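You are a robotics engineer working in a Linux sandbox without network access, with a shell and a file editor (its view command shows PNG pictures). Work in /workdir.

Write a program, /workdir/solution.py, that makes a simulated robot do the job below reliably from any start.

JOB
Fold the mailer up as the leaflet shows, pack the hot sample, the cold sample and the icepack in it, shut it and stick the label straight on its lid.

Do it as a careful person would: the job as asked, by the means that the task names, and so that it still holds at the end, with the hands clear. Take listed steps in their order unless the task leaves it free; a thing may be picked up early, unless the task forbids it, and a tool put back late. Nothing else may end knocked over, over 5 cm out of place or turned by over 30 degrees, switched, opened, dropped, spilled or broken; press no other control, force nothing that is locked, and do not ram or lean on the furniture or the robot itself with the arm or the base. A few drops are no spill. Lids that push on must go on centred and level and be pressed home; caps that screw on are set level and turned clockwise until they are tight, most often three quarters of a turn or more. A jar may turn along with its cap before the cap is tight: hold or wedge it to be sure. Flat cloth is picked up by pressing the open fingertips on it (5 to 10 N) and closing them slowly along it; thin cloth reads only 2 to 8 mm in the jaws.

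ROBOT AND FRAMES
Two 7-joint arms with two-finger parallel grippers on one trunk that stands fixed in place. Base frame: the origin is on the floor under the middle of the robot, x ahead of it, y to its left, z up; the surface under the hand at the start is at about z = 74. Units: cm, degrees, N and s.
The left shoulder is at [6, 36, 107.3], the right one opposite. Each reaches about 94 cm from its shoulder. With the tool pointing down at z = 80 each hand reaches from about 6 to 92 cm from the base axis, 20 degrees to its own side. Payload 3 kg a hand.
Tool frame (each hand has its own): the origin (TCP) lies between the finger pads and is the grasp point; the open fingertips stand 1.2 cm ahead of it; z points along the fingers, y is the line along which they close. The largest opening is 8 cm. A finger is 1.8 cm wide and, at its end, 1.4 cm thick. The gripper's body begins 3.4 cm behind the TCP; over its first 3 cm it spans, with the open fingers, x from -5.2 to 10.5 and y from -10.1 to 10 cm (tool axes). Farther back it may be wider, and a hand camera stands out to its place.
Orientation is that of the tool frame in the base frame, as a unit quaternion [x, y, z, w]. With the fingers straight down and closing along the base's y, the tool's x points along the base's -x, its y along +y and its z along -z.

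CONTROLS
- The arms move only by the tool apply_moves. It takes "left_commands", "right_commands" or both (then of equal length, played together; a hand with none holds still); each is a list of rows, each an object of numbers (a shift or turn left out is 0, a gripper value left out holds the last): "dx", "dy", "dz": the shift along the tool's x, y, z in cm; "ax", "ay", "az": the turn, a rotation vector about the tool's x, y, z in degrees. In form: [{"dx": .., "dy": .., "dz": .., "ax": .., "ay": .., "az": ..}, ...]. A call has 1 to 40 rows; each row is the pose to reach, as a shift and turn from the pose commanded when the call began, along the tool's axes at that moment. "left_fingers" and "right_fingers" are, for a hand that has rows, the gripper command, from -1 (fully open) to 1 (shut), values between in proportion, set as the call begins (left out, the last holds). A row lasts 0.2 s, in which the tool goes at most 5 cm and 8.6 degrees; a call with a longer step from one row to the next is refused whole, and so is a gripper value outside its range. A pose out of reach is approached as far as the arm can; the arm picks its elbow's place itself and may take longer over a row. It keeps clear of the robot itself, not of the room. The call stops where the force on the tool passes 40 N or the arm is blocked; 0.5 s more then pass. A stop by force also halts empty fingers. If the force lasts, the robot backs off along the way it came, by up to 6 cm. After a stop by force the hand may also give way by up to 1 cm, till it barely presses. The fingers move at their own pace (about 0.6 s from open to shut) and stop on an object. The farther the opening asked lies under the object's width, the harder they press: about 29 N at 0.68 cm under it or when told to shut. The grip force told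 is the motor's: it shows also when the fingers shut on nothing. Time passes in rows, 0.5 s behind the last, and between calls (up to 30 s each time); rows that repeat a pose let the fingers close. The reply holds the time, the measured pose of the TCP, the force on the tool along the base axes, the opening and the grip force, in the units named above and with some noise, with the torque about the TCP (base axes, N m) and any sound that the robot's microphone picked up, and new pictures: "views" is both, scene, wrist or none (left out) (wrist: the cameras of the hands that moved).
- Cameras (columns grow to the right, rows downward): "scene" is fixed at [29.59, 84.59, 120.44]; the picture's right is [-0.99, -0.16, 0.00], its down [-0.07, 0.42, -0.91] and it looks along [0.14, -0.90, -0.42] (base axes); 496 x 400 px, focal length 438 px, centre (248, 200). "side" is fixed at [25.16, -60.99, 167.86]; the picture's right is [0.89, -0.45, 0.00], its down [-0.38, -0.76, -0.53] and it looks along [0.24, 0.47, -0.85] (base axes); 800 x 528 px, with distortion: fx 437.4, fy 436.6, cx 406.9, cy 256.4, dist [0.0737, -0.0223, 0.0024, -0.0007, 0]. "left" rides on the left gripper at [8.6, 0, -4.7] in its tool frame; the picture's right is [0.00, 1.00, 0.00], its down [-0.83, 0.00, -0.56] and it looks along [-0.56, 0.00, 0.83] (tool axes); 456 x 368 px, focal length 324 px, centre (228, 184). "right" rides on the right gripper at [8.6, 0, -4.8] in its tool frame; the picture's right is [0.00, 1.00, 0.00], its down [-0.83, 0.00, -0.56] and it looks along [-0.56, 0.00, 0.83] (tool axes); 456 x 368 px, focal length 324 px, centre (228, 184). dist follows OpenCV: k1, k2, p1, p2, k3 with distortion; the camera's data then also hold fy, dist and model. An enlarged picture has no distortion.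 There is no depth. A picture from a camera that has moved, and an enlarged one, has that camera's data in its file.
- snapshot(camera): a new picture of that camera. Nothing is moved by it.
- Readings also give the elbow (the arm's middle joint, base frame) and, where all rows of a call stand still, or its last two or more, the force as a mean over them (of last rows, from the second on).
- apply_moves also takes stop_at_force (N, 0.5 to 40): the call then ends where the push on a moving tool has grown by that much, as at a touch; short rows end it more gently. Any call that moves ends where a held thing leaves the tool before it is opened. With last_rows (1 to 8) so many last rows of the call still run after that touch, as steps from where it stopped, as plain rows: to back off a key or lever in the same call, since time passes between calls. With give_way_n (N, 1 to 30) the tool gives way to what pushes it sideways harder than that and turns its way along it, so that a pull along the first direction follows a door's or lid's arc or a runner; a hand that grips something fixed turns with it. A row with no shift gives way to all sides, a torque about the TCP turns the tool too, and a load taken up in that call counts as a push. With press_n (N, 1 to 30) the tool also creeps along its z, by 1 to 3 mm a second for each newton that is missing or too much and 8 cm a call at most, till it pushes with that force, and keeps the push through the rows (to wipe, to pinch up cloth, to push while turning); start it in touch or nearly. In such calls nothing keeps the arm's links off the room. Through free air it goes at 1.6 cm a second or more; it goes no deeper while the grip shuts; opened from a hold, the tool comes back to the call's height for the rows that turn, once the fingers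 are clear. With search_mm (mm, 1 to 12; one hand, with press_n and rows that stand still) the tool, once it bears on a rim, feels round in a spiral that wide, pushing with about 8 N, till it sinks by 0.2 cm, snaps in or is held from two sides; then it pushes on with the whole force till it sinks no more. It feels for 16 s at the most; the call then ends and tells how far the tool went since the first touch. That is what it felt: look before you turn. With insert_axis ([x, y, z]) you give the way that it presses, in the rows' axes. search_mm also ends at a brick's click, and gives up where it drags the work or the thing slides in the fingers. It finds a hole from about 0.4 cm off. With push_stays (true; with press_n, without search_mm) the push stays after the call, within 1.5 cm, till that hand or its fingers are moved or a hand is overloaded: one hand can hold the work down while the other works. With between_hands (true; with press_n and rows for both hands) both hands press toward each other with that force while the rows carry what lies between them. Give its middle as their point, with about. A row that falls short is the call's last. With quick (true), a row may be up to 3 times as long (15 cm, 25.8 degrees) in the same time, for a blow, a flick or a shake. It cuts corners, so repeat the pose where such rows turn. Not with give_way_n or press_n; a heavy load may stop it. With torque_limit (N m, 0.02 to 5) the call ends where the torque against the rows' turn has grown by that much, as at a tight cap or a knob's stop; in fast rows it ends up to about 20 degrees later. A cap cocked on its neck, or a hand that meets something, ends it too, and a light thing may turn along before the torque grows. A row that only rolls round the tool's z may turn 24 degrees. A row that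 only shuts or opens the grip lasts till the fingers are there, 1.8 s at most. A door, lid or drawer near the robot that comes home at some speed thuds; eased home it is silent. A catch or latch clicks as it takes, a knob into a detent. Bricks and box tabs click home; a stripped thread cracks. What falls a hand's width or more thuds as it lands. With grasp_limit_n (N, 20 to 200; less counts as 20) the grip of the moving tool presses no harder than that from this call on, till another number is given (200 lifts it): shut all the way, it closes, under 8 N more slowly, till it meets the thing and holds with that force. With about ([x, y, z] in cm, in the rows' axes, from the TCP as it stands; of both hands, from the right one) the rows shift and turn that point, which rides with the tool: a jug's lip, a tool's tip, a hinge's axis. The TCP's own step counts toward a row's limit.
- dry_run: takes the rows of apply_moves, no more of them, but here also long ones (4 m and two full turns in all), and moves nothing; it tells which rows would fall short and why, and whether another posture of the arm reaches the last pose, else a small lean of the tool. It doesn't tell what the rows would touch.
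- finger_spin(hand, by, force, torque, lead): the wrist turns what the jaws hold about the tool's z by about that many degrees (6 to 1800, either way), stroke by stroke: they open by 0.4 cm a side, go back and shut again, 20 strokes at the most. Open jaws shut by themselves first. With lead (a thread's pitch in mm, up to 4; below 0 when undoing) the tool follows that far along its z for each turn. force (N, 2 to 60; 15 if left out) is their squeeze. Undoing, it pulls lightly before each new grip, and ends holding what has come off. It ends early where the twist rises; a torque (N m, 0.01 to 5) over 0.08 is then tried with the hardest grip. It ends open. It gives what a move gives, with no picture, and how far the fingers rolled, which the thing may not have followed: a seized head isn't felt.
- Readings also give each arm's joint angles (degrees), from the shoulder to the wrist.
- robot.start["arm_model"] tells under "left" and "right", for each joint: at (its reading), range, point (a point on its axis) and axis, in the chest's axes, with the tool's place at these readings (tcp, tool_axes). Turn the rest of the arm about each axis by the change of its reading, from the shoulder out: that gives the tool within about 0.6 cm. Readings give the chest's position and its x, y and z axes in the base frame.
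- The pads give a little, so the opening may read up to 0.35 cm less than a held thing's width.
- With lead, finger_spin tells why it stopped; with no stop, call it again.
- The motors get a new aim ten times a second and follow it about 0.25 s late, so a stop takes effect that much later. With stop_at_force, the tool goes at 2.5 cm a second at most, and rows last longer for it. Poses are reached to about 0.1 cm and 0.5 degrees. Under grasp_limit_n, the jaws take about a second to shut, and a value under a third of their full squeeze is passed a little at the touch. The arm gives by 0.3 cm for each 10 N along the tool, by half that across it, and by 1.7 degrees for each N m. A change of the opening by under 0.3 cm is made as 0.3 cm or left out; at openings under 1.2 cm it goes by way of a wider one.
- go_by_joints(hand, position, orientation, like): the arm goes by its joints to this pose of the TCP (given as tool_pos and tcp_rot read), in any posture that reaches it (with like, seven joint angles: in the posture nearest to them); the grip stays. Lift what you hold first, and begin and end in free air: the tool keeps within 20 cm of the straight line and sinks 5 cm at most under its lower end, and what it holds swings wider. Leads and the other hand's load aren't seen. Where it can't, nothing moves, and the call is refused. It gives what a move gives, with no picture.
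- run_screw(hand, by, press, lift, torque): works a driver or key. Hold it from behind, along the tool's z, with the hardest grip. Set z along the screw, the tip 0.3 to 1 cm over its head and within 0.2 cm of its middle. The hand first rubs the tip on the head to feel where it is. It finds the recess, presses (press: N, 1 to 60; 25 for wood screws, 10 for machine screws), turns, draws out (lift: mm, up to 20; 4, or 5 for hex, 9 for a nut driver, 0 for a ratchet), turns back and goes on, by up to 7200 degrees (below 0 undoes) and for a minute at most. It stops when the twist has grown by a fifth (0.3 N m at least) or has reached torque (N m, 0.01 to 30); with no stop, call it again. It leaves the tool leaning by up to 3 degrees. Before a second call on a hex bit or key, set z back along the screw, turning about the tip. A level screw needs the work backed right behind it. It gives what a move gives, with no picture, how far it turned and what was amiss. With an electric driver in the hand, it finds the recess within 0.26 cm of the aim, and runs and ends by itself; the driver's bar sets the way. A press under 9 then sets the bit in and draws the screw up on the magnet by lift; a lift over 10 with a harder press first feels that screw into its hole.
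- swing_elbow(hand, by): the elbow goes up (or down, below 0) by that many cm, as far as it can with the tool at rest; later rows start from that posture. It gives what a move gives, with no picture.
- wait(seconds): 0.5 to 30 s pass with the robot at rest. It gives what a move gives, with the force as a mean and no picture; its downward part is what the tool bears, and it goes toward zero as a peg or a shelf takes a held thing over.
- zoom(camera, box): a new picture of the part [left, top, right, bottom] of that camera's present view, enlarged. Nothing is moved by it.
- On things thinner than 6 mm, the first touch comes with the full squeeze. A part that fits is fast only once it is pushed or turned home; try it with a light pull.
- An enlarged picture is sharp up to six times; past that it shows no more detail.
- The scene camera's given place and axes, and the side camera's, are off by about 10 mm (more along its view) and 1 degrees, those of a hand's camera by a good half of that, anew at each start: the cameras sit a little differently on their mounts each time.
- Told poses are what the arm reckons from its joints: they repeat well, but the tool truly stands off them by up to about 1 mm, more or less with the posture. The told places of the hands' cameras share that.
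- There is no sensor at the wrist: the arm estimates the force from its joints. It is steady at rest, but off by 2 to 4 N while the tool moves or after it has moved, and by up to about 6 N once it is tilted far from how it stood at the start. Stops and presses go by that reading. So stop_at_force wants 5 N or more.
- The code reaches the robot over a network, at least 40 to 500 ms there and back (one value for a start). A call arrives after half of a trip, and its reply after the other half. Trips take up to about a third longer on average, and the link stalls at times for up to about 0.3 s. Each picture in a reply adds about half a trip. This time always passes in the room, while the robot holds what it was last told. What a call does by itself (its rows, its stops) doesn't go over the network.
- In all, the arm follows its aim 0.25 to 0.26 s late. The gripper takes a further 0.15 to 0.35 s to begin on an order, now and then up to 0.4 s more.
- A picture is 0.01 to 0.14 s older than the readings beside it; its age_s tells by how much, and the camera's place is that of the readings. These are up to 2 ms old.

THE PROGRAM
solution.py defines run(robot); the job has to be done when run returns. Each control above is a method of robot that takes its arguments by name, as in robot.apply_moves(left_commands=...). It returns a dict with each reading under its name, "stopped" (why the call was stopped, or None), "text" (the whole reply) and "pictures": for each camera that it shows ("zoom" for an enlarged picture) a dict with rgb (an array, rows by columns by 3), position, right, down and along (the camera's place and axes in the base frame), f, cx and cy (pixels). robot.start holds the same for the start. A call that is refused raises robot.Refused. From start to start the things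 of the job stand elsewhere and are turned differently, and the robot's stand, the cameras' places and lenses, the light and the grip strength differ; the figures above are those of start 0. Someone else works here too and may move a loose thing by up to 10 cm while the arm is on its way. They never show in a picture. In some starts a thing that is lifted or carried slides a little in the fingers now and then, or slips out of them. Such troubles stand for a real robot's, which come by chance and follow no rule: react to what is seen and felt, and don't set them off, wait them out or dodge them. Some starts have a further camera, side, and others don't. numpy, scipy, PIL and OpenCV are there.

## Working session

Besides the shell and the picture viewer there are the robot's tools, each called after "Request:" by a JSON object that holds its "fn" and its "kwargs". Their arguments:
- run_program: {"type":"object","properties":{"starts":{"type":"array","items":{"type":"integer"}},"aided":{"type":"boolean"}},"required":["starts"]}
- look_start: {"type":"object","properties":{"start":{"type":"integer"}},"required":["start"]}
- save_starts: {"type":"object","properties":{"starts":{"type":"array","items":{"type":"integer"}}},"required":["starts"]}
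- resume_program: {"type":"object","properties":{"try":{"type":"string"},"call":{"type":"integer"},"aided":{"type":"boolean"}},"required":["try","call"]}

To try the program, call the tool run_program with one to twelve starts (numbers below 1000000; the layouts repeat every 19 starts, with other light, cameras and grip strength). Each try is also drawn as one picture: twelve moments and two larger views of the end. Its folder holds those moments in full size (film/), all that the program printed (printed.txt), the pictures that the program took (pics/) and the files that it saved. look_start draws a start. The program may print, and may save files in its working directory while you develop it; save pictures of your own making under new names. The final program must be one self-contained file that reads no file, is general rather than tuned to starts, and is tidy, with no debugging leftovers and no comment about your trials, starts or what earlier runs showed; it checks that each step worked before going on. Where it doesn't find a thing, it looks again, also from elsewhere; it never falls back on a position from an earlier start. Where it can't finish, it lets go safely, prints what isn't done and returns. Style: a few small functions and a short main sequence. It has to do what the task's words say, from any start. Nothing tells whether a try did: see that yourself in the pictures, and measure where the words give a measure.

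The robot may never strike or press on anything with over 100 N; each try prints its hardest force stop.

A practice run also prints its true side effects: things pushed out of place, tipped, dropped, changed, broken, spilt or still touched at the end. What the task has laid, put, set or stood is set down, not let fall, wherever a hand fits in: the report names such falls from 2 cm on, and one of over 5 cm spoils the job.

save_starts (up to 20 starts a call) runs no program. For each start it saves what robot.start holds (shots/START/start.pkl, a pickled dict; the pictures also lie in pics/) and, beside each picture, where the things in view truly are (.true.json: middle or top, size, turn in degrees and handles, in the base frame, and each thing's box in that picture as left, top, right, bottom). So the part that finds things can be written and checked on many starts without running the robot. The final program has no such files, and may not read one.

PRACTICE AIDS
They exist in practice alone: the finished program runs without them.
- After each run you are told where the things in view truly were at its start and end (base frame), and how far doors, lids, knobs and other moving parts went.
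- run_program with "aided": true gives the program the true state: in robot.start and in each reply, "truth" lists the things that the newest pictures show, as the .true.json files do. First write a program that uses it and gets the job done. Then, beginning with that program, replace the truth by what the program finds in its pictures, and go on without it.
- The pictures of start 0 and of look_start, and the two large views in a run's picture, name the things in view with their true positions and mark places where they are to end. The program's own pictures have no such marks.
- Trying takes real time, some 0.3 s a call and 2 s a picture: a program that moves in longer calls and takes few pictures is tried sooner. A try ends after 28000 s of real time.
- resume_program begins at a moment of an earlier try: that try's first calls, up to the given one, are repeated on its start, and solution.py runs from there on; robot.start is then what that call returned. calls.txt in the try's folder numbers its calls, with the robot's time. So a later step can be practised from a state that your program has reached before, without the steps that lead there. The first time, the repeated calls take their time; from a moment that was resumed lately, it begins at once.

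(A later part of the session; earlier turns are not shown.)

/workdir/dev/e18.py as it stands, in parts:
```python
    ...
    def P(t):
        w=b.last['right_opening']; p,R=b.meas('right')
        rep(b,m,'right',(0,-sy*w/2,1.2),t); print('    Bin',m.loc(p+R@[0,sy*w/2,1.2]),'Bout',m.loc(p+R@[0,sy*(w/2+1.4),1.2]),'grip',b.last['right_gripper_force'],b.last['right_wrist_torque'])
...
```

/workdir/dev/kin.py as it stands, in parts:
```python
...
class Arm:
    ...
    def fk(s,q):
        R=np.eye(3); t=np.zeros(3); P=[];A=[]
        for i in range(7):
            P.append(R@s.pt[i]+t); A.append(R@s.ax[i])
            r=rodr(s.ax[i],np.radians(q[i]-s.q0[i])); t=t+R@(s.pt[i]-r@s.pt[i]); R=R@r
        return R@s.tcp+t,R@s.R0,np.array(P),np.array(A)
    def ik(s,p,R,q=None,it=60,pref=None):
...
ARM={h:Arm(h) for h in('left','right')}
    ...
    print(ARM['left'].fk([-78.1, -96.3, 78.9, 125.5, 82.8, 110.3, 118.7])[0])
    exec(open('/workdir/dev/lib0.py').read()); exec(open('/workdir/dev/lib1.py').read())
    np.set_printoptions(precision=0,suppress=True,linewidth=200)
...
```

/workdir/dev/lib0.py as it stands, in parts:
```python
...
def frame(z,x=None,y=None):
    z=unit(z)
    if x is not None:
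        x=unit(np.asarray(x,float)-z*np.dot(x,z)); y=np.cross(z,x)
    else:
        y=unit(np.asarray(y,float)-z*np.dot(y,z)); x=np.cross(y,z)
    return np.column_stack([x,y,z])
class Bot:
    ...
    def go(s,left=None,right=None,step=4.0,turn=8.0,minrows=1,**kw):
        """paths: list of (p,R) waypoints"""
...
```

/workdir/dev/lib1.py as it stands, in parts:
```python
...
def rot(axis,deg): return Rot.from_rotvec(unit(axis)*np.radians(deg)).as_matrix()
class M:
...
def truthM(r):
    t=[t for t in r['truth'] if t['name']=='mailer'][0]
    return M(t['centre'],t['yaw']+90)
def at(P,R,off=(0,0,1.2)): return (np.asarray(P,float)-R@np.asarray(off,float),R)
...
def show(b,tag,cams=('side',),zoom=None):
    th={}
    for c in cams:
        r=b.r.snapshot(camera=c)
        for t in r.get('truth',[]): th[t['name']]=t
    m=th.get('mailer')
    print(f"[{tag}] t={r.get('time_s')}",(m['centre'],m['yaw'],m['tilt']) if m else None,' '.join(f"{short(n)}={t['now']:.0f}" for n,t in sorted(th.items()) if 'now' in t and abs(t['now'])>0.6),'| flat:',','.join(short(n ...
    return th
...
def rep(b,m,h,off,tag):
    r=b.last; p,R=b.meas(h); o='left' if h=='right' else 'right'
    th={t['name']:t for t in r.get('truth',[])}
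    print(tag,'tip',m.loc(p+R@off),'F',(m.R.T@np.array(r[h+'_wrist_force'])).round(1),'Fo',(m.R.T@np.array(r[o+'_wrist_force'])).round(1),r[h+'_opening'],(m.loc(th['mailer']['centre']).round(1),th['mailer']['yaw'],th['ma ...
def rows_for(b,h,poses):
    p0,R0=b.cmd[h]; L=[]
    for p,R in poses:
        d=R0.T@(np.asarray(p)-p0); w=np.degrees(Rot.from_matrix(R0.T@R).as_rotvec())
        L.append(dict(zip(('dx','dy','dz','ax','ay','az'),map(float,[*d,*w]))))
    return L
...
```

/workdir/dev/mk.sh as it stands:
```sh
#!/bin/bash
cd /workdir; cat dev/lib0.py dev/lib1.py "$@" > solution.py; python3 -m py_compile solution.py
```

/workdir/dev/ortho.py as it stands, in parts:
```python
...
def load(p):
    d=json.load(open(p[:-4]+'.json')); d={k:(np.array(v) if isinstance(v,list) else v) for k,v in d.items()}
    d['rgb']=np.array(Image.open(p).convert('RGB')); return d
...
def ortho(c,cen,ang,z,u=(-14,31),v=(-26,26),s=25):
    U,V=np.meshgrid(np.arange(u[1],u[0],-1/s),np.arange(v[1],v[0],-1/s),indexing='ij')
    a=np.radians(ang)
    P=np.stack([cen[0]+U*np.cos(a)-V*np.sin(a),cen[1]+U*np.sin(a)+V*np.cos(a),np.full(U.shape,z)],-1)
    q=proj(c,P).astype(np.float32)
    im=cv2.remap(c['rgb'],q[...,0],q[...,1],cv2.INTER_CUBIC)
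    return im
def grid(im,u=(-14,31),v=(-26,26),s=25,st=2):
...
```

View /tmp/m.jpg

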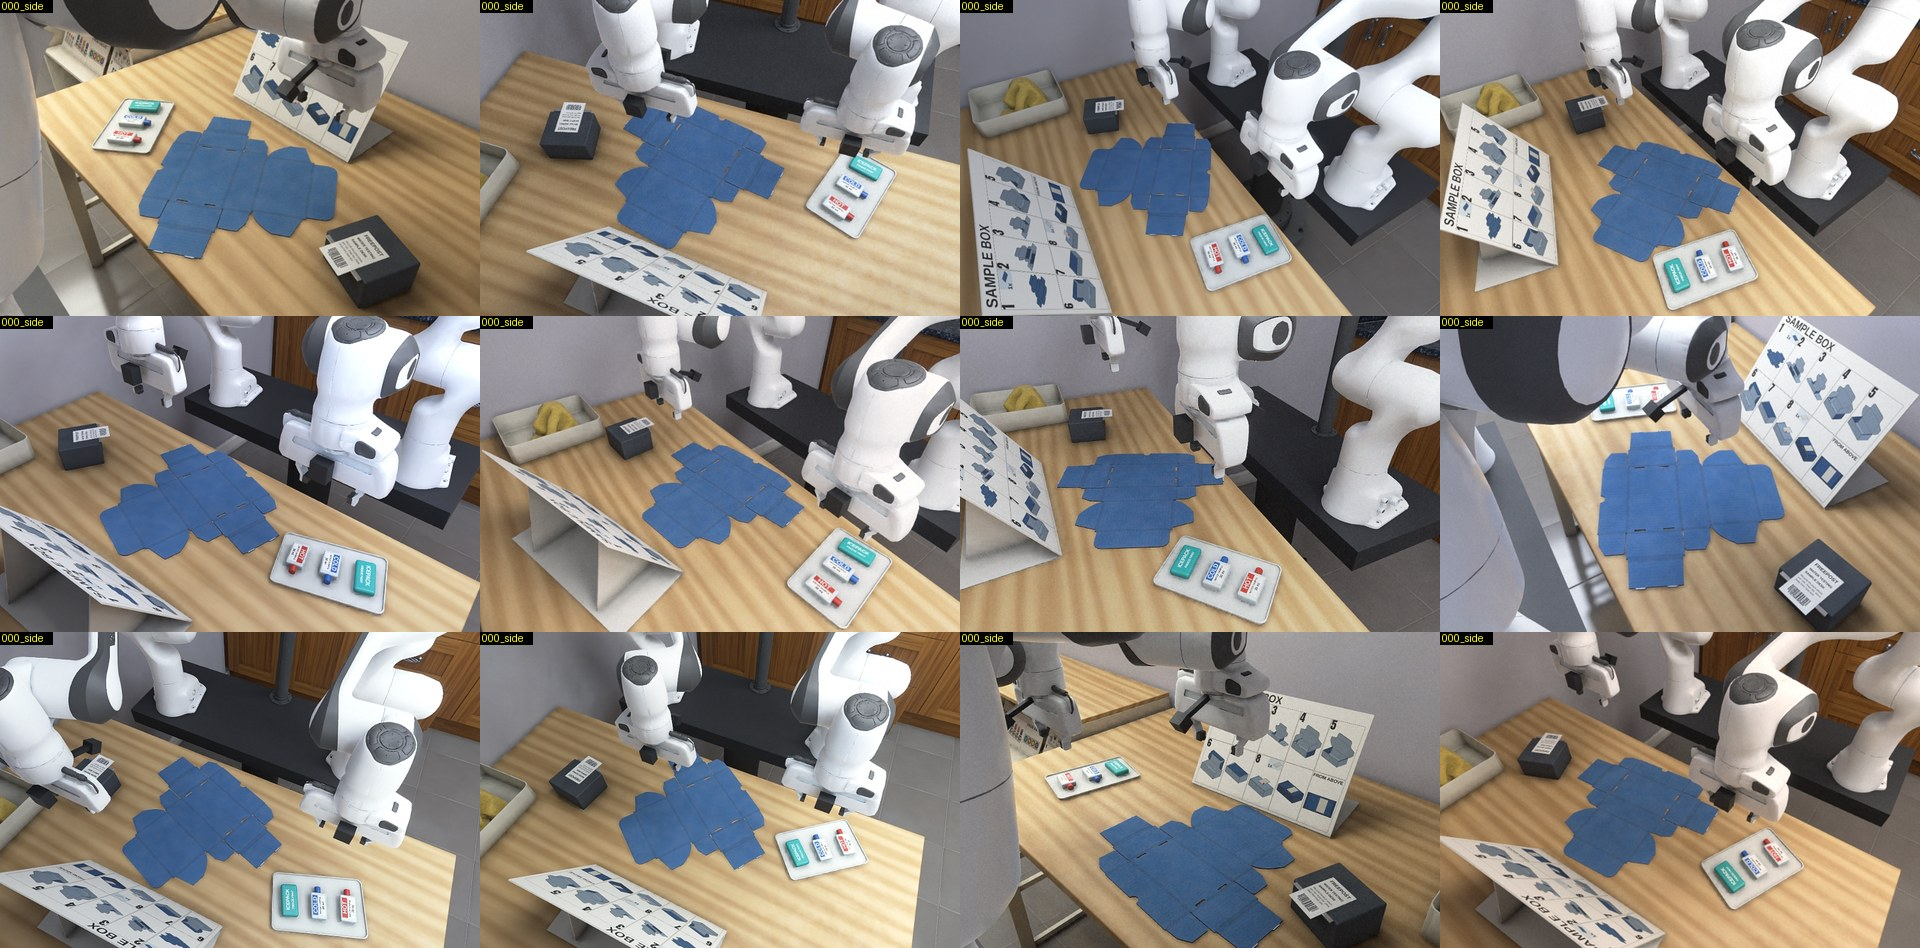

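```bash
cd /workdir; cat dev/ortho.py
```

```text
import numpy as np, json, cv2
from PIL import Image
def load(p):
    d=json.load(open(p[:-4]+'.json')); d={k:(np.array(v) if isinstance(v,list) else v) for k,v in d.items()}
    d['rgb']=np.array(Image.open(p).convert('RGB')); return d
def proj(c,P):
    d=P-c['position']; z=d@c['along']; x=d@c['right']/z; y=d@c['down']/z
    if 'dist' in c:
        k1,k2,p1,p2,k3=c['dist']; r=x*x+y*y; g=1+k1*r+k2*r*r+k3*r**3
        x,y=x*g+2*p1*x*y+p2*(r+2*x*x),y*g+p1*(r+2*y*y)+2*p2*x*y
    return np.stack([c['f']*x+c['cx']-.5,c.get('fy',c['f'])*y+c['cy']-.5],-1)
def ortho(c,cen,ang,z,u=(-14,31),v=(-26,26),s=25):
    U,V=np.meshgrid(np.arange(u[1],u[0],-1/s),np.arange(v[1],v[0],-1/s),indexing='ij')
    a=np.radians(ang)
    P=np.stack([cen[0]+U*np.cos(a)-V*np.sin(a),cen[1]+U*np.sin(a)+V*np.cos(a),np.full(U.shape,z)],-1)
    q=proj(c,P).astype(np.float32)
    im=cv2.remap(c['rgb'],q[...,0],q[...,1],cv2.INTER_CUBIC)
    return im
def grid(im,u=(-14,31),v=(-26,26),s=25,st=2):
    im=im.copy(); o=im.copy()
    for k in range(int(u[0]),int(u[1])+1):
        if k%st==0:
            y=int((u[1]-k)*s); cv2.line(o,(0,y),(im.shape[1],y),(255,255,0),1); cv2.putText(im,str(k),(0,y),0,0.45,(255,0,0),1)
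    for k in range(int(v[0]),int(v[1])+1):
        if k%st==0:
            x=int((v[1]-k)*s); cv2.line(o,(x,0),(x,im.shape[0]),(255,255,0),1); cv2.putText(im,str(k),(x,12),0,0.45,(255,0,0),1)
    return cv2.addWeighted(im,0.75,o,0.25,0)
```

```bash
cd /workdir; cat > /tmp/o.py <<'EOF'
import sys; sys.path.insert(0,'/workdir/dev')
from ortho import *
T=[]
for s in range(19):
    c=load(f'shots/{s}/pics/000_side.png')
    im=ortho(c,(0,0),0,74,u=(0,90),v=(-60,60),s=3.2)
    im=grid(im,u=(0,90),v=(-60,60),s=3.2,st=10)
    cv2.putText(im,str(s),(340,280),0,0.9,(255,255,255),2); T.append(im)
T.append(T[0]*0)
Image.fromarray(np.vstack([np.hstack(T[i*5:i*5+5]) for i in range(4)])).save('/tmp/m.jpg',quality=88)
EOF
python3 /tmp/o.py
```

```text
(no output)
```

View /tmp/m.jpg

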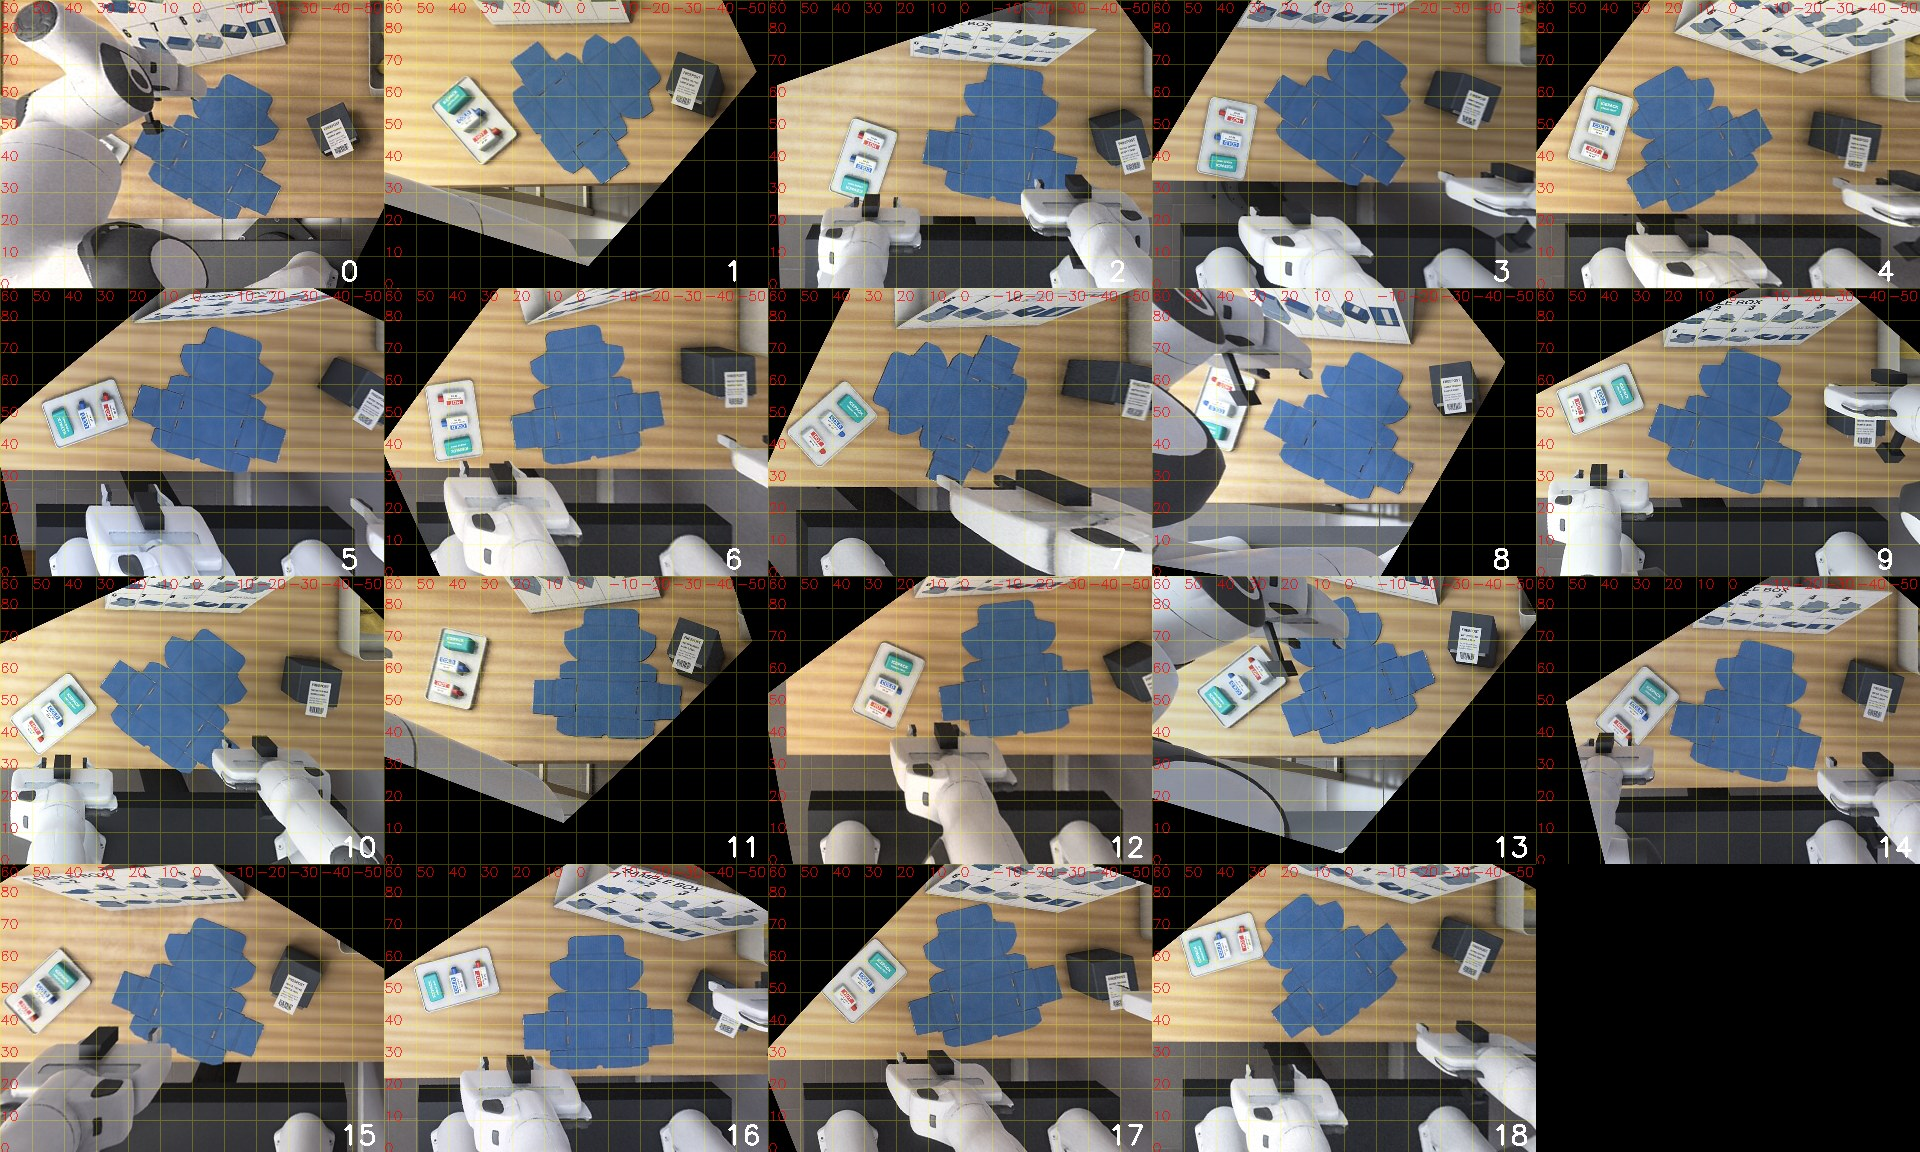

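```bash
cd /workdir; cat > /tmp/k.py <<'EOF'
import sys; sys.path.insert(0,'/workdir/dev')
from kin import *
exec(open('/workdir/dev/lib0.py').read()); exec(open('/workdir/dev/lib1.py').read())
np.set_printoptions(precision=0,suppress=True,linewidth=200)
a=ARM['right']; print(a.lim.T)
def path(a,poses,q=None):
    q=a.q0.copy() if q is None else q; p0,R0=a.fk(q)[:2]; worst=0
    for p,R in poses:
        rv=Rot.from_matrix(R0.T@R).as_rotvec(); n=int(max(1,np.linalg.norm(p-p0)/5,np.degrees(np.linalg.norm(rv))/15))
        for i in range(1,n+1):
            q,e,mg=a.ik(p0+(p-p0)*i/n,R0@Rot.from_rotvec(rv*i/n).as_matrix(),q,it=25)
        p0,R0=p,R
    return q,e,mg
if __name__=='__main__':
  for x in (19,30):
   for y in (-15,0,12):
    for psi in (0,20,40):
      for cam in (1,-1):
        m=M((x,y),psi); out=[]
        R0=frame(-Z,x=-m.v*cam)
        q,e,mg=path(a,[(np.array([35,y,85.]),rot(Z,(psi+90*cam)/2)@frame(-Z,x=[-1,0,0])),(np.array([x,y,78.]),R0)])
        for lean in (0,25,35,45,60):
            q,e,mg=path(a,[(np.array([x,y,77.]),rot(m.v,-lean)@R0)],q); out.append(f'{lean}:{e:.1f}/{mg:.0f}')
            if lean==45: q45=q
        print(x,y,psi,cam,out,q45)
EOF
python3 /tmp/k.py
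```

```text
[[-164.  -99. -164.    6. -164.  -33. -209.]
 [ 164.   99.  164.  174.  164.  179.  119.]]
19 -15 0 1 ['0:6.9/0', '25:3.6/0', '35:0.0/0', '45:0.0/7', '60:0.0/4'] [139.  45. -17. 167.  82. -24. -40.]
19 -15 0 -1 ['0:0.0/7', '25:5.6/0', '35:10.0/0', '45:7.6/0', '60:0.0/9'] [116.  43.  -2. 167.  79. -33. 119.]
19 -15 20 1 ['0:6.8/0', '25:6.0/0', '35:6.3/0', '45:5.4/0', '60:0.1/0'] [146.  55. -25. 174.  34. -33.  -6.]
19 -15 20 -1 ['0:0.0/12', '25:0.0/8', '35:2.3/0', '45:9.3/0', '60:16.5/0'] [164.  63. -41. 160. 164.   6.  48.]
19 -15 40 1 ['0:0.0/8', '25:0.0/4', '35:0.9/0', '45:6.0/0', '60:7.9/0'] [  13.   14.   45.  174. -156.   56.   82.]
19 -15 40 -1 ['0:0.0/6', '25:13.7/0', '35:21.7/0', '45:29.6/0', '60:43.0/0'] [ 84.  48.  13. 174.  35. -33. 119.]
19 0 0 1 ['0:0.0/20', '25:0.0/24', '35:0.0/24', '45:0.0/25', '60:0.0/28'] [ 86.  21.  -3. 149. -86.  44.  75.]
19 0 0 -1 ['0:0.0/10', '25:1.3/0', '35:6.8/0', '45:14.1/0', '60:25.9/0'] [164.  76. -54. 151.  77.  26. 119.]
19 0 20 1 ['0:0.0/20', '25:0.0/25', '35:0.0/23', '45:0.0/21', '60:0.0/21'] [  76.   19.    4.  153. -112.   42.   78.]
19 0 20 -1 ['0:0.0/23', '25:0.0/29', '35:0.0/14', '45:0.0/5', '60:1.8/0'] [159.  64. -46. 140. 135.  -3.  63.]
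19 0 40 1 ['0:0.0/21', '25:0.0/25', '35:0.0/21', '45:0.0/17', '60:0.0/14'] [  40.   21.   32.  157. -138.   47.   73.]
19 0 40 -1 ['0:0.0/22', '25:0.0/22', '35:0.0/6', '45:3.5/0', '60:21.4/0'] [164.  67. -54. 147. 164.  15.  22.]
19 12 0 1 ['0:0.0/40', '25:0.0/41', '35:0.0/43', '45:0.0/44', '60:0.0/47'] [ 90.  30.  -5. 130. -73.  44.  61.]
19 12 0 -1 ['0:0.0/2', '25:3.5/0', '35:7.8/0', '45:13.7/0', '60:18.4/0'] [164.  99. -67. 130.  77.  47. 119.]
19 12 20 1 ['0:0.0/40', '25:0.0/40', '35:0.0/40', '45:0.0/40', '60:0.0/40'] [ 89.  28.  -7. 134. -98.  36.  65.]
19 12 20 -1 ['0:0.0/18', '25:0.0/12', '35:0.0/8', '45:0.1/0', '60:13.5/0'] [159.  74. -53. 134.  79.   9. 119.]
19 12 40 1 ['0:0.0/40', '25:0.0/40', '35:0.0/41', '45:0.0/38', '60:0.0/33'] [  72.   27.    6.  136. -126.   35.   68.]
19 12 40 -1 ['0:0.0/32', '25:0.0/17', '35:0.0/3', '45:3.7/0', '60:9.0/0'] [113.  45. -18. 142.  46. -33. 108.]
30 -15 0 1 ['0:0.0/10', '25:0.0/2', '35:0.6/0', '45:0.8/0', '60:0.0/5'] [127.  56. -42. 172.  20. -33.  -7.]
30 -15 0 -1 ['0:0.0/15', '25:0.0/19', '35:0.0/19', '45:0.0/13', '60:0.0/6'] [151.  70. -46. 153. 146.   9.  63.]
30 -15 20 1 ['0:0.0/10', '25:6.8/0', '35:13.5/0', '45:16.8/0', '60:12.0/0'] [120.  64. -41. 174.   9. -33. -13.]
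30 -15 20 -1 ['0:0.0/13', '25:0.0/16', '35:0.0/8', '45:0.5/0', '60:11.4/0'] [161.  76. -48. 160. 164.  26.  38.]
30 -15 40 1 ['0:0.0/10', '25:11.0/0', '35:20.2/0', '45:29.4/0', '60:30.0/0'] [ 65.  44. -16. 174.   1. -33. -73.]
30 -15 40 -1 ['0:0.0/11', '25:11.5/0', '35:20.7/0', '45:29.9/0', '60:31.4/0'] [ 13.  45.  22. 174.   3. -33.  71.]
30 0 0 1 ['0:0.0/27', '25:0.0/31', '35:0.0/31', '45:0.0/30', '60:0.0/31'] [ 88.  25. -22. 144. -98.  33.  74.]
30 0 0 -1 ['0:0.0/23', '25:0.0/17', '35:0.0/12', '45:0.0/0', '60:9.4/0'] [146.  69. -49. 143.  84.   5. 119.]
30 0 20 1 ['0:0.0/28', '25:0.0/12', '35:0.0/5', '45:0.0/0', '60:0.0/0'] [128.  57. -48. 157.  11. -33. -19.]
30 0 20 -1 ['0:0.0/32', '25:0.0/36', '35:0.0/26', '45:0.0/15', '60:0.0/4'] [149.  73. -54. 139. 144.  11.  47.]
30 0 40 1 ['0:0.0/28', '25:0.0/4', '35:7.2/0', '45:16.0/0', '60:19.3/0'] [110.  52. -39. 161.   5. -33. -42.]
30 0 40 -1 ['0:0.0/29', '25:0.0/1', '35:9.7/0', '45:20.5/0', '60:33.2/0'] [ 70.  39.  -1. 160.  22. -33. 101.]
30 12 0 1 ['0:0.0/47', '25:0.0/46', '35:0.0/47', '45:0.0/48', '60:0.0/49'] [ 87.  34. -16. 126. -79.  35.  57.]
30 12 0 -1 ['0:0.0/11', '25:0.0/0', '35:1.8/0', '45:4.1/0', '60:13.6/0'] [156.  98. -66. 126.  82.  38. 119.]
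30 12 20 1 ['0:0.0/47', '25:0.0/42', '35:0.0/47', '45:0.0/46', '60:0.0/43'] [  84.   32.  -16.  128. -109.   27.   66.]
30 12 20 -1 ['0:0.0/28', '25:0.0/30', '35:0.0/29', '45:0.0/28', '60:0.0/14'] [131.  66. -45. 119. 118.  -5.  61.]
30 12 40 1 ['0:0.0/48', '25:0.0/17', '35:0.0/6', '45:2.5/0', '60:7.6/0'] [116.  56. -44. 142.   3. -33. -36.]
30 12 40 -1 ['0:0.0/40', '25:0.0/29', '35:0.0/32', '45:0.0/17', '60:0.2/0'] [142.  74. -58. 126. 147.  18.  24.]
```

```bash
cd /workdir; cat > dev/e24.py <<'EOF'
def now(b,cam='scene'):
    for c in (cam,'side'):
        r=b.r.snapshot(camera=c)
        if any(t['name']=='mailer' for t in r['truth']): return truthM(r)
def run(robot):
    b=Bot(robot); m=truthM(robot.start); XE=22.5
    b.go(left=[(np.array([40,38,100.]),b.cmd['left'][1])])
    g=M((XE+7.7,3),0)
    def Rd(m): return frame(-Z,x=-m.u)
    b.go(right=[at(m.p(3,0,8),Rd(m)),at(m.p(3,0,0.9),Rd(m))],right_fingers=-1)
    b.go(right=[at(m.p(3,0,0.08),Rd(m))]*2,step=0.2); rep(b,m,'right',(0,0,1.2),'press')
    b.go(right=[at(g.p(3,0,0.08),Rd(g))],step=1,turn=3); rep(b,g,'right',(0,0,1.2),'dragged')
    b.go(right=[at(g.p(3,0,10),Rd(g))])
    m=now(b); print('now',m.o,m.ang); show(b,'drag')
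    V=-3.5
    R0=frame(-Z,x=-m.v)
    def pose(th,d=4.6,dz=0):
        t=np.radians(th); return (m.p(-5.9-d*np.cos(t),V,0.14+d*np.sin(t)+dz),rot(m.v,th-90)@R0)
    p,R=pose(35)
    b.go(right=[(m.p(-8,V,12),R0),(p-6*R[:,2]+2*Z,R),(p-3*R[:,2],R)],views='wrist'); P=lambda t:rep(b,m,'right',(0,0,0),t); P('pre')
    b.go(right=[(p,R)],step=1,views='wrist'); P('in')
    if b.last['stopped']: return
    b.go(right=[(p,R)]*8,right_fingers=1,grasp_limit_n=20,views='wrist'); P('closed'); print(b.last['right_wrist_torque']); show(b,'closed')
    for th in (60,90):
        b.go(right=[pose(t) for t in range(th-20,th+1,5)],views='wrist'); P(f'at {th}'); print(b.last['right_wrist_torque'])
    b.go(right=[pose(90)]*5,right_fingers=-1,views='wrist'); P('open'); show(b,'open')
    robot.wait(seconds=10); show(b,'10s')
EOF
dev/mk.sh dev/e24.py
```

```text
(no output)
```

Request:
{"fn": "run_program", "kwargs": {"starts": [0], "aided": true}}

```text
start 0: the program ran to its end; ended at 38 s after 17 calls; force stops 3, the hardest at 50 N; side effects: none; picture: runs/024_start0/film.png
truly, at the start (base frame, cm): mailer middle [39.8, -4.2, 74.1], turned -117.0 degrees; hot sample middle [46.4, 27.9, 75.2], turned 55.0 degrees; mailer inside top [40.1, -4.4, 74.3], turned -117.0 degrees; cold sample middle [40.1, 31.9, 75.2], turned 58.0 degrees; icepack middle [33.7, 35.8, 75.2], turned 61.0 degrees; label middle [46.7, -46.4, 81.5], turned -66.0 degrees; mailer lid middle [55.7, -12.5, 74.1], turned to -0.0 degrees (shut 90.0, open 0.0); mailer back wall middle [47.8, -8.4, 74.1], turned to -0.0 degrees (shut 90.0, open 0.0); mailer tuck flap middle [63.2, -16.4, 74.1], turned to -0.0 degrees (shut 90.0, open 0.0); mailer left lid wing middle [61.1, -2.3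, 74.1], turned to 0.0 degrees (shut 90.0, open 0.0); mailer right lid wing middle [50.4, -22.7, 74.1], turned to 0.0 degrees (shut 90.0, open 0.0); mailer left back ear middle [53.5, 2.9, 74.1], turned to 0.0 degrees (shut 90.0, open 0.0); mailer right back ear middle [41.8, -19.5, 74.1], turned to 0.0 degrees (shut 90.0, open 0.0); sample tray middle [40.1, 31.9, 74.4], turned 58.0 degrees; mailer left inner wall middle [49.2, 13.9, 74.1], turned to 0.0 degrees (shut 90.0, open 0.0); mailer left wall top middle [47.6, 10.9, 74.1], turned to 0.0 degrees (shut 90.0, open 0.0)
truly, at the end (base frame, cm): mailer middle [38.3, -3.1, 74.1], turned -120.0 degrees; hot sample middle [46.4, 28.0, 75.2], turned 55.0 degrees; mailer inside top [38.6, -3.3, 74.3], turned -120.0 degrees; cold sample middle [40.0, 32.0, 75.2], turned 58.0 degrees; icepack middle [33.6, 35.9, 75.2], turned 61.0 degrees; label middle [46.7, -46.4, 81.5], turned -66.0 degrees; mailer front wall middle [30.4, 1.4, 74.2], turned to 0.1 degrees (shut 90.0, open 0.0); mailer right front ear middle [24.2, -9.6, 74.2], turned to 0.0 degrees (shut 90.0, open 0.0); mailer right outer wall middle [31.5, -14.8, 74.2], turned to 0.1 degrees (shut 90.0, open 0.0); mailer right wall top middle [29.8, -17.8, 74.2], turned to -0.0 degrees (shut 90.0, open 0.0); mailer back wall middle [46.1, -7.7, 74.2], turned to 0.1 degrees (shut 90.0, open 0.0); mailer left front ear middle [36.8, 12.3, 74.2], turned to 0.0 degrees (shut 90.0, open 0.0); mailer right back ear middle [39.7, -18.5, 74.2], turned to 0.0 degrees (shut 90.0, open 0.0); mailer left outer wall middle [45.0, 8.6, 74.2], turned to 0.0 degrees (shut 90.0, open 0.0); mailer right inner wall middle [28.1, -20.8, 74.2], turned to 0.0 degrees (shut 90.0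, open 0.0); mailer left wall top middle [46.7, 11.6, 74.2], turned to 0.0 degrees (shut 90.0, open 0.0)
truly, parts that move: mailer lid turns from 90 (shut) to 0 (open) degrees: -0 at the start, -0 to -0 on the way, -0 at the end; mailer back wall turns from 90 (shut) to 0 (open) degrees: -0 at the start, -0 to 0.1 on the way, 0.1 at the end; mailer tuck flap turns from 90 (shut) to 0 (open) degrees: -0 at the start, -0 to -0 on the way, -0 at the end; mailer left lid wing turns from 90 (shut) to 0 (open) degrees: 0 at the start, 0 to 0 on the way, 0 at the end; mailer right lid wing turns from 90 (shut) to 0 (open) degrees: 0 at the start, 0 to 0 on the way, 0 at the end; mailer left back ear turns from 90 (shut) to 0 (open) degrees: 0 at the start, 0 to 0 on the way, 0 at the end; mailer right back ear turns from 90 (shut) to 0 (open) degrees: 0 at the start, 0 to 0 on the way, 0 at the end; mailer left inner wall turns from 90 (shut) to 0 (open) degrees: 0 at the start, 0 to 0 on the way, 0 at the end
press tip [ 2.97 -0.02  0.34] F [-0.4 -0.9  6.3] Fo [ 0.4 -0.1  0.8] 8.01 (array([0. , 0. , 0.1]), -117.0, 0)  
STOPPED stopped in row 8 (right hand): the force on the tool passed its limit at 40 N (the readings are from after the stop); the commanded pose is now the measured one
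dragged tip [ 7.94 -4.73  0.32] F [0.3 0.3 0.7] Fo [ 0.3 -0.1  0.3] 8.01 (array([ 8. , -6.1,  0.2]), -120.0, 0)  
now [38.3 -3.1 74. ] -30.0
[drag] t=None ([38.3, -3.1, 74.1], -120.0, 0)  | flat: B,F,Lbe,Lfe,Liw,Low,Lwt,Rfe,Row,Rwt
pre tip [-13.    -3.49   5.82] F [ 3.5 -0.6  1.5] Fo [ 0.5 -0.2  0.6] 8.01 (array([0. , 0. , 0.1]), -120.0, 0)  
off right 3.04 [26.38 -0.15 78.95] [28.18 -1.3  76.78] [55.9, 26.6, 20.3, 137.5, -69.2, 65.6, 73.5] ['chest axes: [[1.0, 0.0, 0.0008], [0.0, 1.0, -0.0001], [-0.0008, 0.0001, 1.0]]']
in tip [-11.8   -3.41   4.95] F [-18.4 -10.2  32.4] Fo [ 0.4 -0.1  0.3] 7.8 (array([0. , 0. , 0.1]), -120.0, 0)  
STOPPED stopped in row 2 (right hand): the force on the tool passed its limit at 47 N (the readings are from after the stop); the commanded pose is now the measured one
closed tip [-11.7   -3.28   4.89] F [ 2.7 -4.2 11.9] Fo [ 0.8  0.6 -0.3] 7.8 (array([0. , 0. , 0.1]), -120.0, 0)  
[-0.01, 0.14, 0.14]
[closed] t=None ([38.3, -3.1, 74.1], -120.0, 0)  | flat: B,F,Lfe,Low,Lwt,Rbe,Rfe,Riw,Row,Rwt
STOPPED stopped in row 2 (right hand): the force on the tool passed its limit at 50 N (the readings are from after the stop); the commanded pose is now the measured one
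at 60 tip [-11.55  -3.29   4.8 ] F [3.  1.2 4.3] Fo [0.5 0.6 0. ] 7.77 (array([0. , 0. , 0.1]), -120.0, 0)  
[-0.01, 0.22, -0.09]
at 90 tip [-5.83 -3.46  4.72] F [0.5 0.5 0.3] Fo [ 0.5  0.9 -0.5] 7.53 (array([0. , 0. , 0.1]), -120.0, 0)  
[-0.2, 0.04, 0.13]
open tip [-5.84 -3.48  4.72] F [0.4 0.2 0.2] Fo [ 0.7  0.8 -0.5] 8.01 (array([0. , 0. , 0.1]), -120.0, 0)  
[open] t=None ([38.3, -3.1, 74.1], -120.0, 0)  | flat: B,F,Lfe,Low,Lwt,Rbe,Rfe,Riw,Row,Rwt
[10s] t=None ([38.3, -3.1, 74.1], -120.0, 0)  | flat: B,F,Lfe,Low,Lwt,Rbe,Rfe,Riw,Row,Rwt
```

```bash
cd /workdir; cat >> dev/lib1.py <<'EOF'
def now(b,cams=('side','scene')):
    for c in cams:
        r=b.r.snapshot(camera=c)
        if any(t['name']=='mailer' for t in r['truth']): return truthM(r)
class Fail(Exception): pass
def ok(b):
    if b.last['stopped'] or 'out of reach' in b.last['text']: print(b.last['text'][:400]); raise Fail()
def run(robot):
    try: main(Bot(robot))
    except Fail: print('ABORT')
EOF
cat > dev/e25.py <<'EOF'
def main(b):
    robot=b.r; m=truthM(robot.start); XE=23.0; h='left'
    b.go(right=[(np.array([40,-45,100.]),b.cmd['right'][1])])
    Rd=frame(-Z,x=-m.u); push=m.o[0]-(XE+7.7)
    b.go(left=[at(m.p(31,0,8),Rd),at(m.p(31,0,0.8),Rd)],left_fingers=-1); ok(b)
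    b.go(left=[at(m.p(31,0,0.12),Rd)]*2,step=0.2); rep(b,m,h,(0,0,1.2),'down'); ok(b)
    b.go(left=[at(m.p(29.3+0.87-push,0,0.12),Rd)],step=1); rep(b,m,h,(0,0,1.2),'pushed'); ok(b)
    b.go(left=[at(m.p(31-push,0,10),Rd)])
    m=now(b); print('now',m.o,m.ang)
    if m.o[0]>XE+9: raise Fail()
    V=3.5
    R0=frame(-Z,x=m.v)
    def pose(th,d=4.6,dz=0):
        t=np.radians(th); return (m.p(-5.9-d*np.cos(t),V,0.14+d*np.sin(t)+dz),rot(m.v,th-90)@R0)
    p,R=pose(35); P=lambda t:(rep(b,m,h,(0,0,0),t),print('    T',(m.R.T@np.array(b.last['left_wrist_torque'])).round(2)),ok(b))
    b.go(left=[(m.p(-8,V,12),R0),(p-6*R[:,2]+2*Z,R),(p-3*R[:,2],R)],views='wrist');  P('pre')
    b.go(left=[(p,R)],step=1,views='wrist'); P('in')
    b.go(left=[(p,R)]*8,left_fingers=1,views='wrist'); P('closed'); show(b,'closed')
    for th in (60,90):
        b.go(left=[pose(t) for t in range(th-20,th+1,5)],views='wrist'); P(f'at {th}')
    b.go(left=[pose(90)]*5,left_fingers=-1,views='wrist'); P('open'); show(b,'open')
    robot.wait(seconds=10); show(b,'10s')
EOF
dev/mk.sh dev/e25.py
```

```text
(no output)
```

Request:
{"fn": "run_program", "kwargs": {"starts": [16], "aided": true}}

```text
start 16: the program ran to its end; ended at 17 s after 7 calls; force stops 0; side effects: none; picture: runs/025_start16/film.png
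truly, at the start (base frame, cm): mailer middle [38.5, -7.3, 74.1], turned -88.0 degrees; hot sample middle [56.5, 29.9, 75.2], turned 12.0 degrees; mailer inside top [38.9, -7.3, 74.3], turned -88.0 degrees; cold sample middle [54.6, 37.1, 75.2], turned 15.0 degrees; icepack middle [52.7, 44.4, 75.2], turned 18.0 degrees; label middle [46.2, -41.2, 81.5], turned -115.0 degrees; sample box leaflet middle [80.9, -15.8, 87.3], turned -105.0 degrees; sample tray middle [54.6, 37.1, 74.4], turned 15.0 degrees; mailer tuck flap middle [65.0, -6.6, 74.1], turned to -0.0 degrees (shut 90.0, open 0.0); mailer right lid wing middle [56.8, -18.4, 74.1], turned to 0.0 degrees (shut 90.0, open 0.0); mailer lid middle [56.4, -6.8, 74.1], turned to -0.0 degrees (shut 90.0, open 0.0); mailer right back ear middle [47.8, -19.7, 74.1], turned to 0.0 degrees (shut 90.0, open 0.0); mailer left inner wall middle [38.0, 13.1, 74.1], turned to 0.0 degrees (shut 90.0, open 0.0); mailer back wall middle [47.6, -7.1, 74.1], turned to -0.0 degrees (shut 90.0, open 0.0); mailer left wall top middle [38.1, 9.7, 74.1], turned to 0.0 degrees (shut 90.0, open 0.0); mailer left back ear middle [47.1, 5.5, 74.1], turned to 0.0 degrees (shut 90.0, open 0.0)
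truly, at the end (base frame, cm): mailer middle [30.6, -7.8, 74.2], turned -88.0 degrees; hot sample middle [56.5, 29.9, 75.2], turned 12.0 degrees; mailer inside top [31.0, -7.8, 74.3], turned -88.0 degrees; cold sample middle [54.6, 37.1, 75.2], turned 15.0 degrees; icepack middle [52.7, 44.4, 75.2], turned 18.0 degrees; label middle [46.2, -41.2, 81.5], turned -115.0 degrees; mailer front wall middle [21.6, -8.2, 74.2], turned to -0.0 degrees (shut 90.0, open 0.0); mailer left front ear middle [21.3, 4.5, 74.2], turned to 0.0 degrees (shut 90.0, open 0.0); mailer left outer wall middle [30.1, 5.6, 74.2], turned to -0.0 degrees (shut 90.0, open 0.0); mailer right front ear middle [22.1, -20.8, 74.2], turned to 0.0 degrees (shut 90.0, open 0.0); mailer left wall top middle [30.0, 9.1, 74.2], turned to 0.0 degrees (shut 90.0, open 0.0); mailer left inner wall middle [29.9, 12.6, 74.2], turned to 0.0 degrees (shut 90.0, open 0.0); mailer right outer wall middle [31.1, -21.3, 74.2], turned to -0.0 degrees (shut 90.0, open 0.0); mailer back wall middle [39.7, -7.5, 74.2], turned to -0.0 degrees (shut 90.0, open 0.0); label feeder middle [49.2, -42.6, 77.7], turned -115.0 degrees; mailer left back ear middle [39.1, 5.1, 74.2], turned to 0.0 degrees (shut 90.0, open 0.0)
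truly, parts that move: mailer tuck flap turns from 90 (shut) to 0 (open) degrees: -0 at the start, -0.1 to -0 on the way, -0.1 at the end; mailer right lid wing turns from 90 (shut) to 0 (open) degrees: 0 at the start, 0 to 0 on the way, 0 at the end; mailer lid turns from 90 (shut) to 0 (open) degrees: -0 at the start, -0 to -0 on the way, 0 at the end; mailer right back ear turns from 90 (shut) to 0 (open) degrees: 0 at the start, 0 to 0 on the way, 0 at the end; mailer left inner wall turns from 90 (shut) to 0 (open) degrees: 0 at the start, 0 to 0 on the way, 0 at the end; mailer back wall turns from 90 (shut) to 0 (open) degrees: -0 at the start, -0 to -0 on the way, -0 at the end; mailer left wall top turns from 90 (shut) to 0 (open) degrees: 0 at the start, 0 to 0 on the way, 0 at the end; mailer left back ear turns from 90 (shut) to 0 (open) degrees: 0 at the start, 0 to 0 on the way, 0 at the end
down tip [30.94 -0.06  0.15] F [-0.  -0.4  0.9] Fo [-1.3  0.4 -0.5] 8.0 (array([0. , 0. , 0.1]), -88.0, 0)  
pushed tip [22.33 -0.06  0.1 ] F [2.8 0.6 3.2] Fo [-1.  -0.4 -0.1] 8.0 (array([-7.9, -0.2,  0.2]), -88.0, 0)  
now [30.6 -7.8 74. ] 2.0
off left 2.2 [17.16 -4.8  80.34] [18.36 -4.73 78.5 ] [62.7, 25.2, 28.7, 141.1, -82.4, 67.9, 72.4] ["left hand out of reach, approached as far as the arm can: row 21 (row 21: the arm would meet the robot's body; short by 2.1 cm and 0.0 degrees)"]
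pre tip [-13.33   3.47   6.34] F [0.1 0.9 2. ] Fo [-0.6 -1.3 -1.8] 8.0 (array([0. , 0. , 0.2]), -88.0, 0)  
    T [-0.23  0.32 -0.28]
time_s: 16.9
left_tool_pos: [17.16, -4.8, 80.34]
left_tcp_rot: [0.617, 0.637, 0.331, 0.322]
left_wrist_force: [0.1, 0.9, 2.0]
left_wrist_torque: [-0.24, 0.31, -0.28]
left_opening: 8.0
left_gripper_force: 0.0
left_joint angles: [62.7, 25.2, 28.7, 141.1, -82.4, 67.9, 72.4]
left_elbow: [11.7, 16.39, 132.8]
left hand out of reach, approached as far as the arm can: row 21 (row 21: the arm would meet th
ABORT
```

```bash
cd /workdir; cat > dev/e26.py <<'EOF'
import re
def main(b):
    robot=b.r; h='left'
    b.go(right=[(np.array([40,-45,100.]),b.cmd['right'][1])])
    R0=frame(-Z,x=[0,1,0])
    b.go(left=[(np.array([30,0,90.]),rot(Z,45)@R0),(np.array([20,-5,88.]),R0)])
    def test(poses):
        r=robot.dry_run(left_commands=rows_for(b,h,poses)); t=r['text'] if isinstance(r,dict) else str(r)
        return t
    for x,y in ((5,-5),(10,-5),(14,-5),(18,-5),(22,-5),(26,-5),(10,-15)):
        print(x,y,test([(np.array([x,y,88.]),R0)]+[(np.array([x,y,z]),R0) for z in np.arange(80,62,-1.)])[:130])
    for y in (-5,-15,5):
      for lam in (30,40,50,60):
        R=rot([0,1,0],-lam)@R0
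        print(y,lam,test([(np.array([19,y,88.]),R)]+[(np.array([19,y,z]),R) for z in np.arange(83,70,-1.)])[:130])
EOF
dev/mk.sh dev/e26.py
```

```text
(no output)
```

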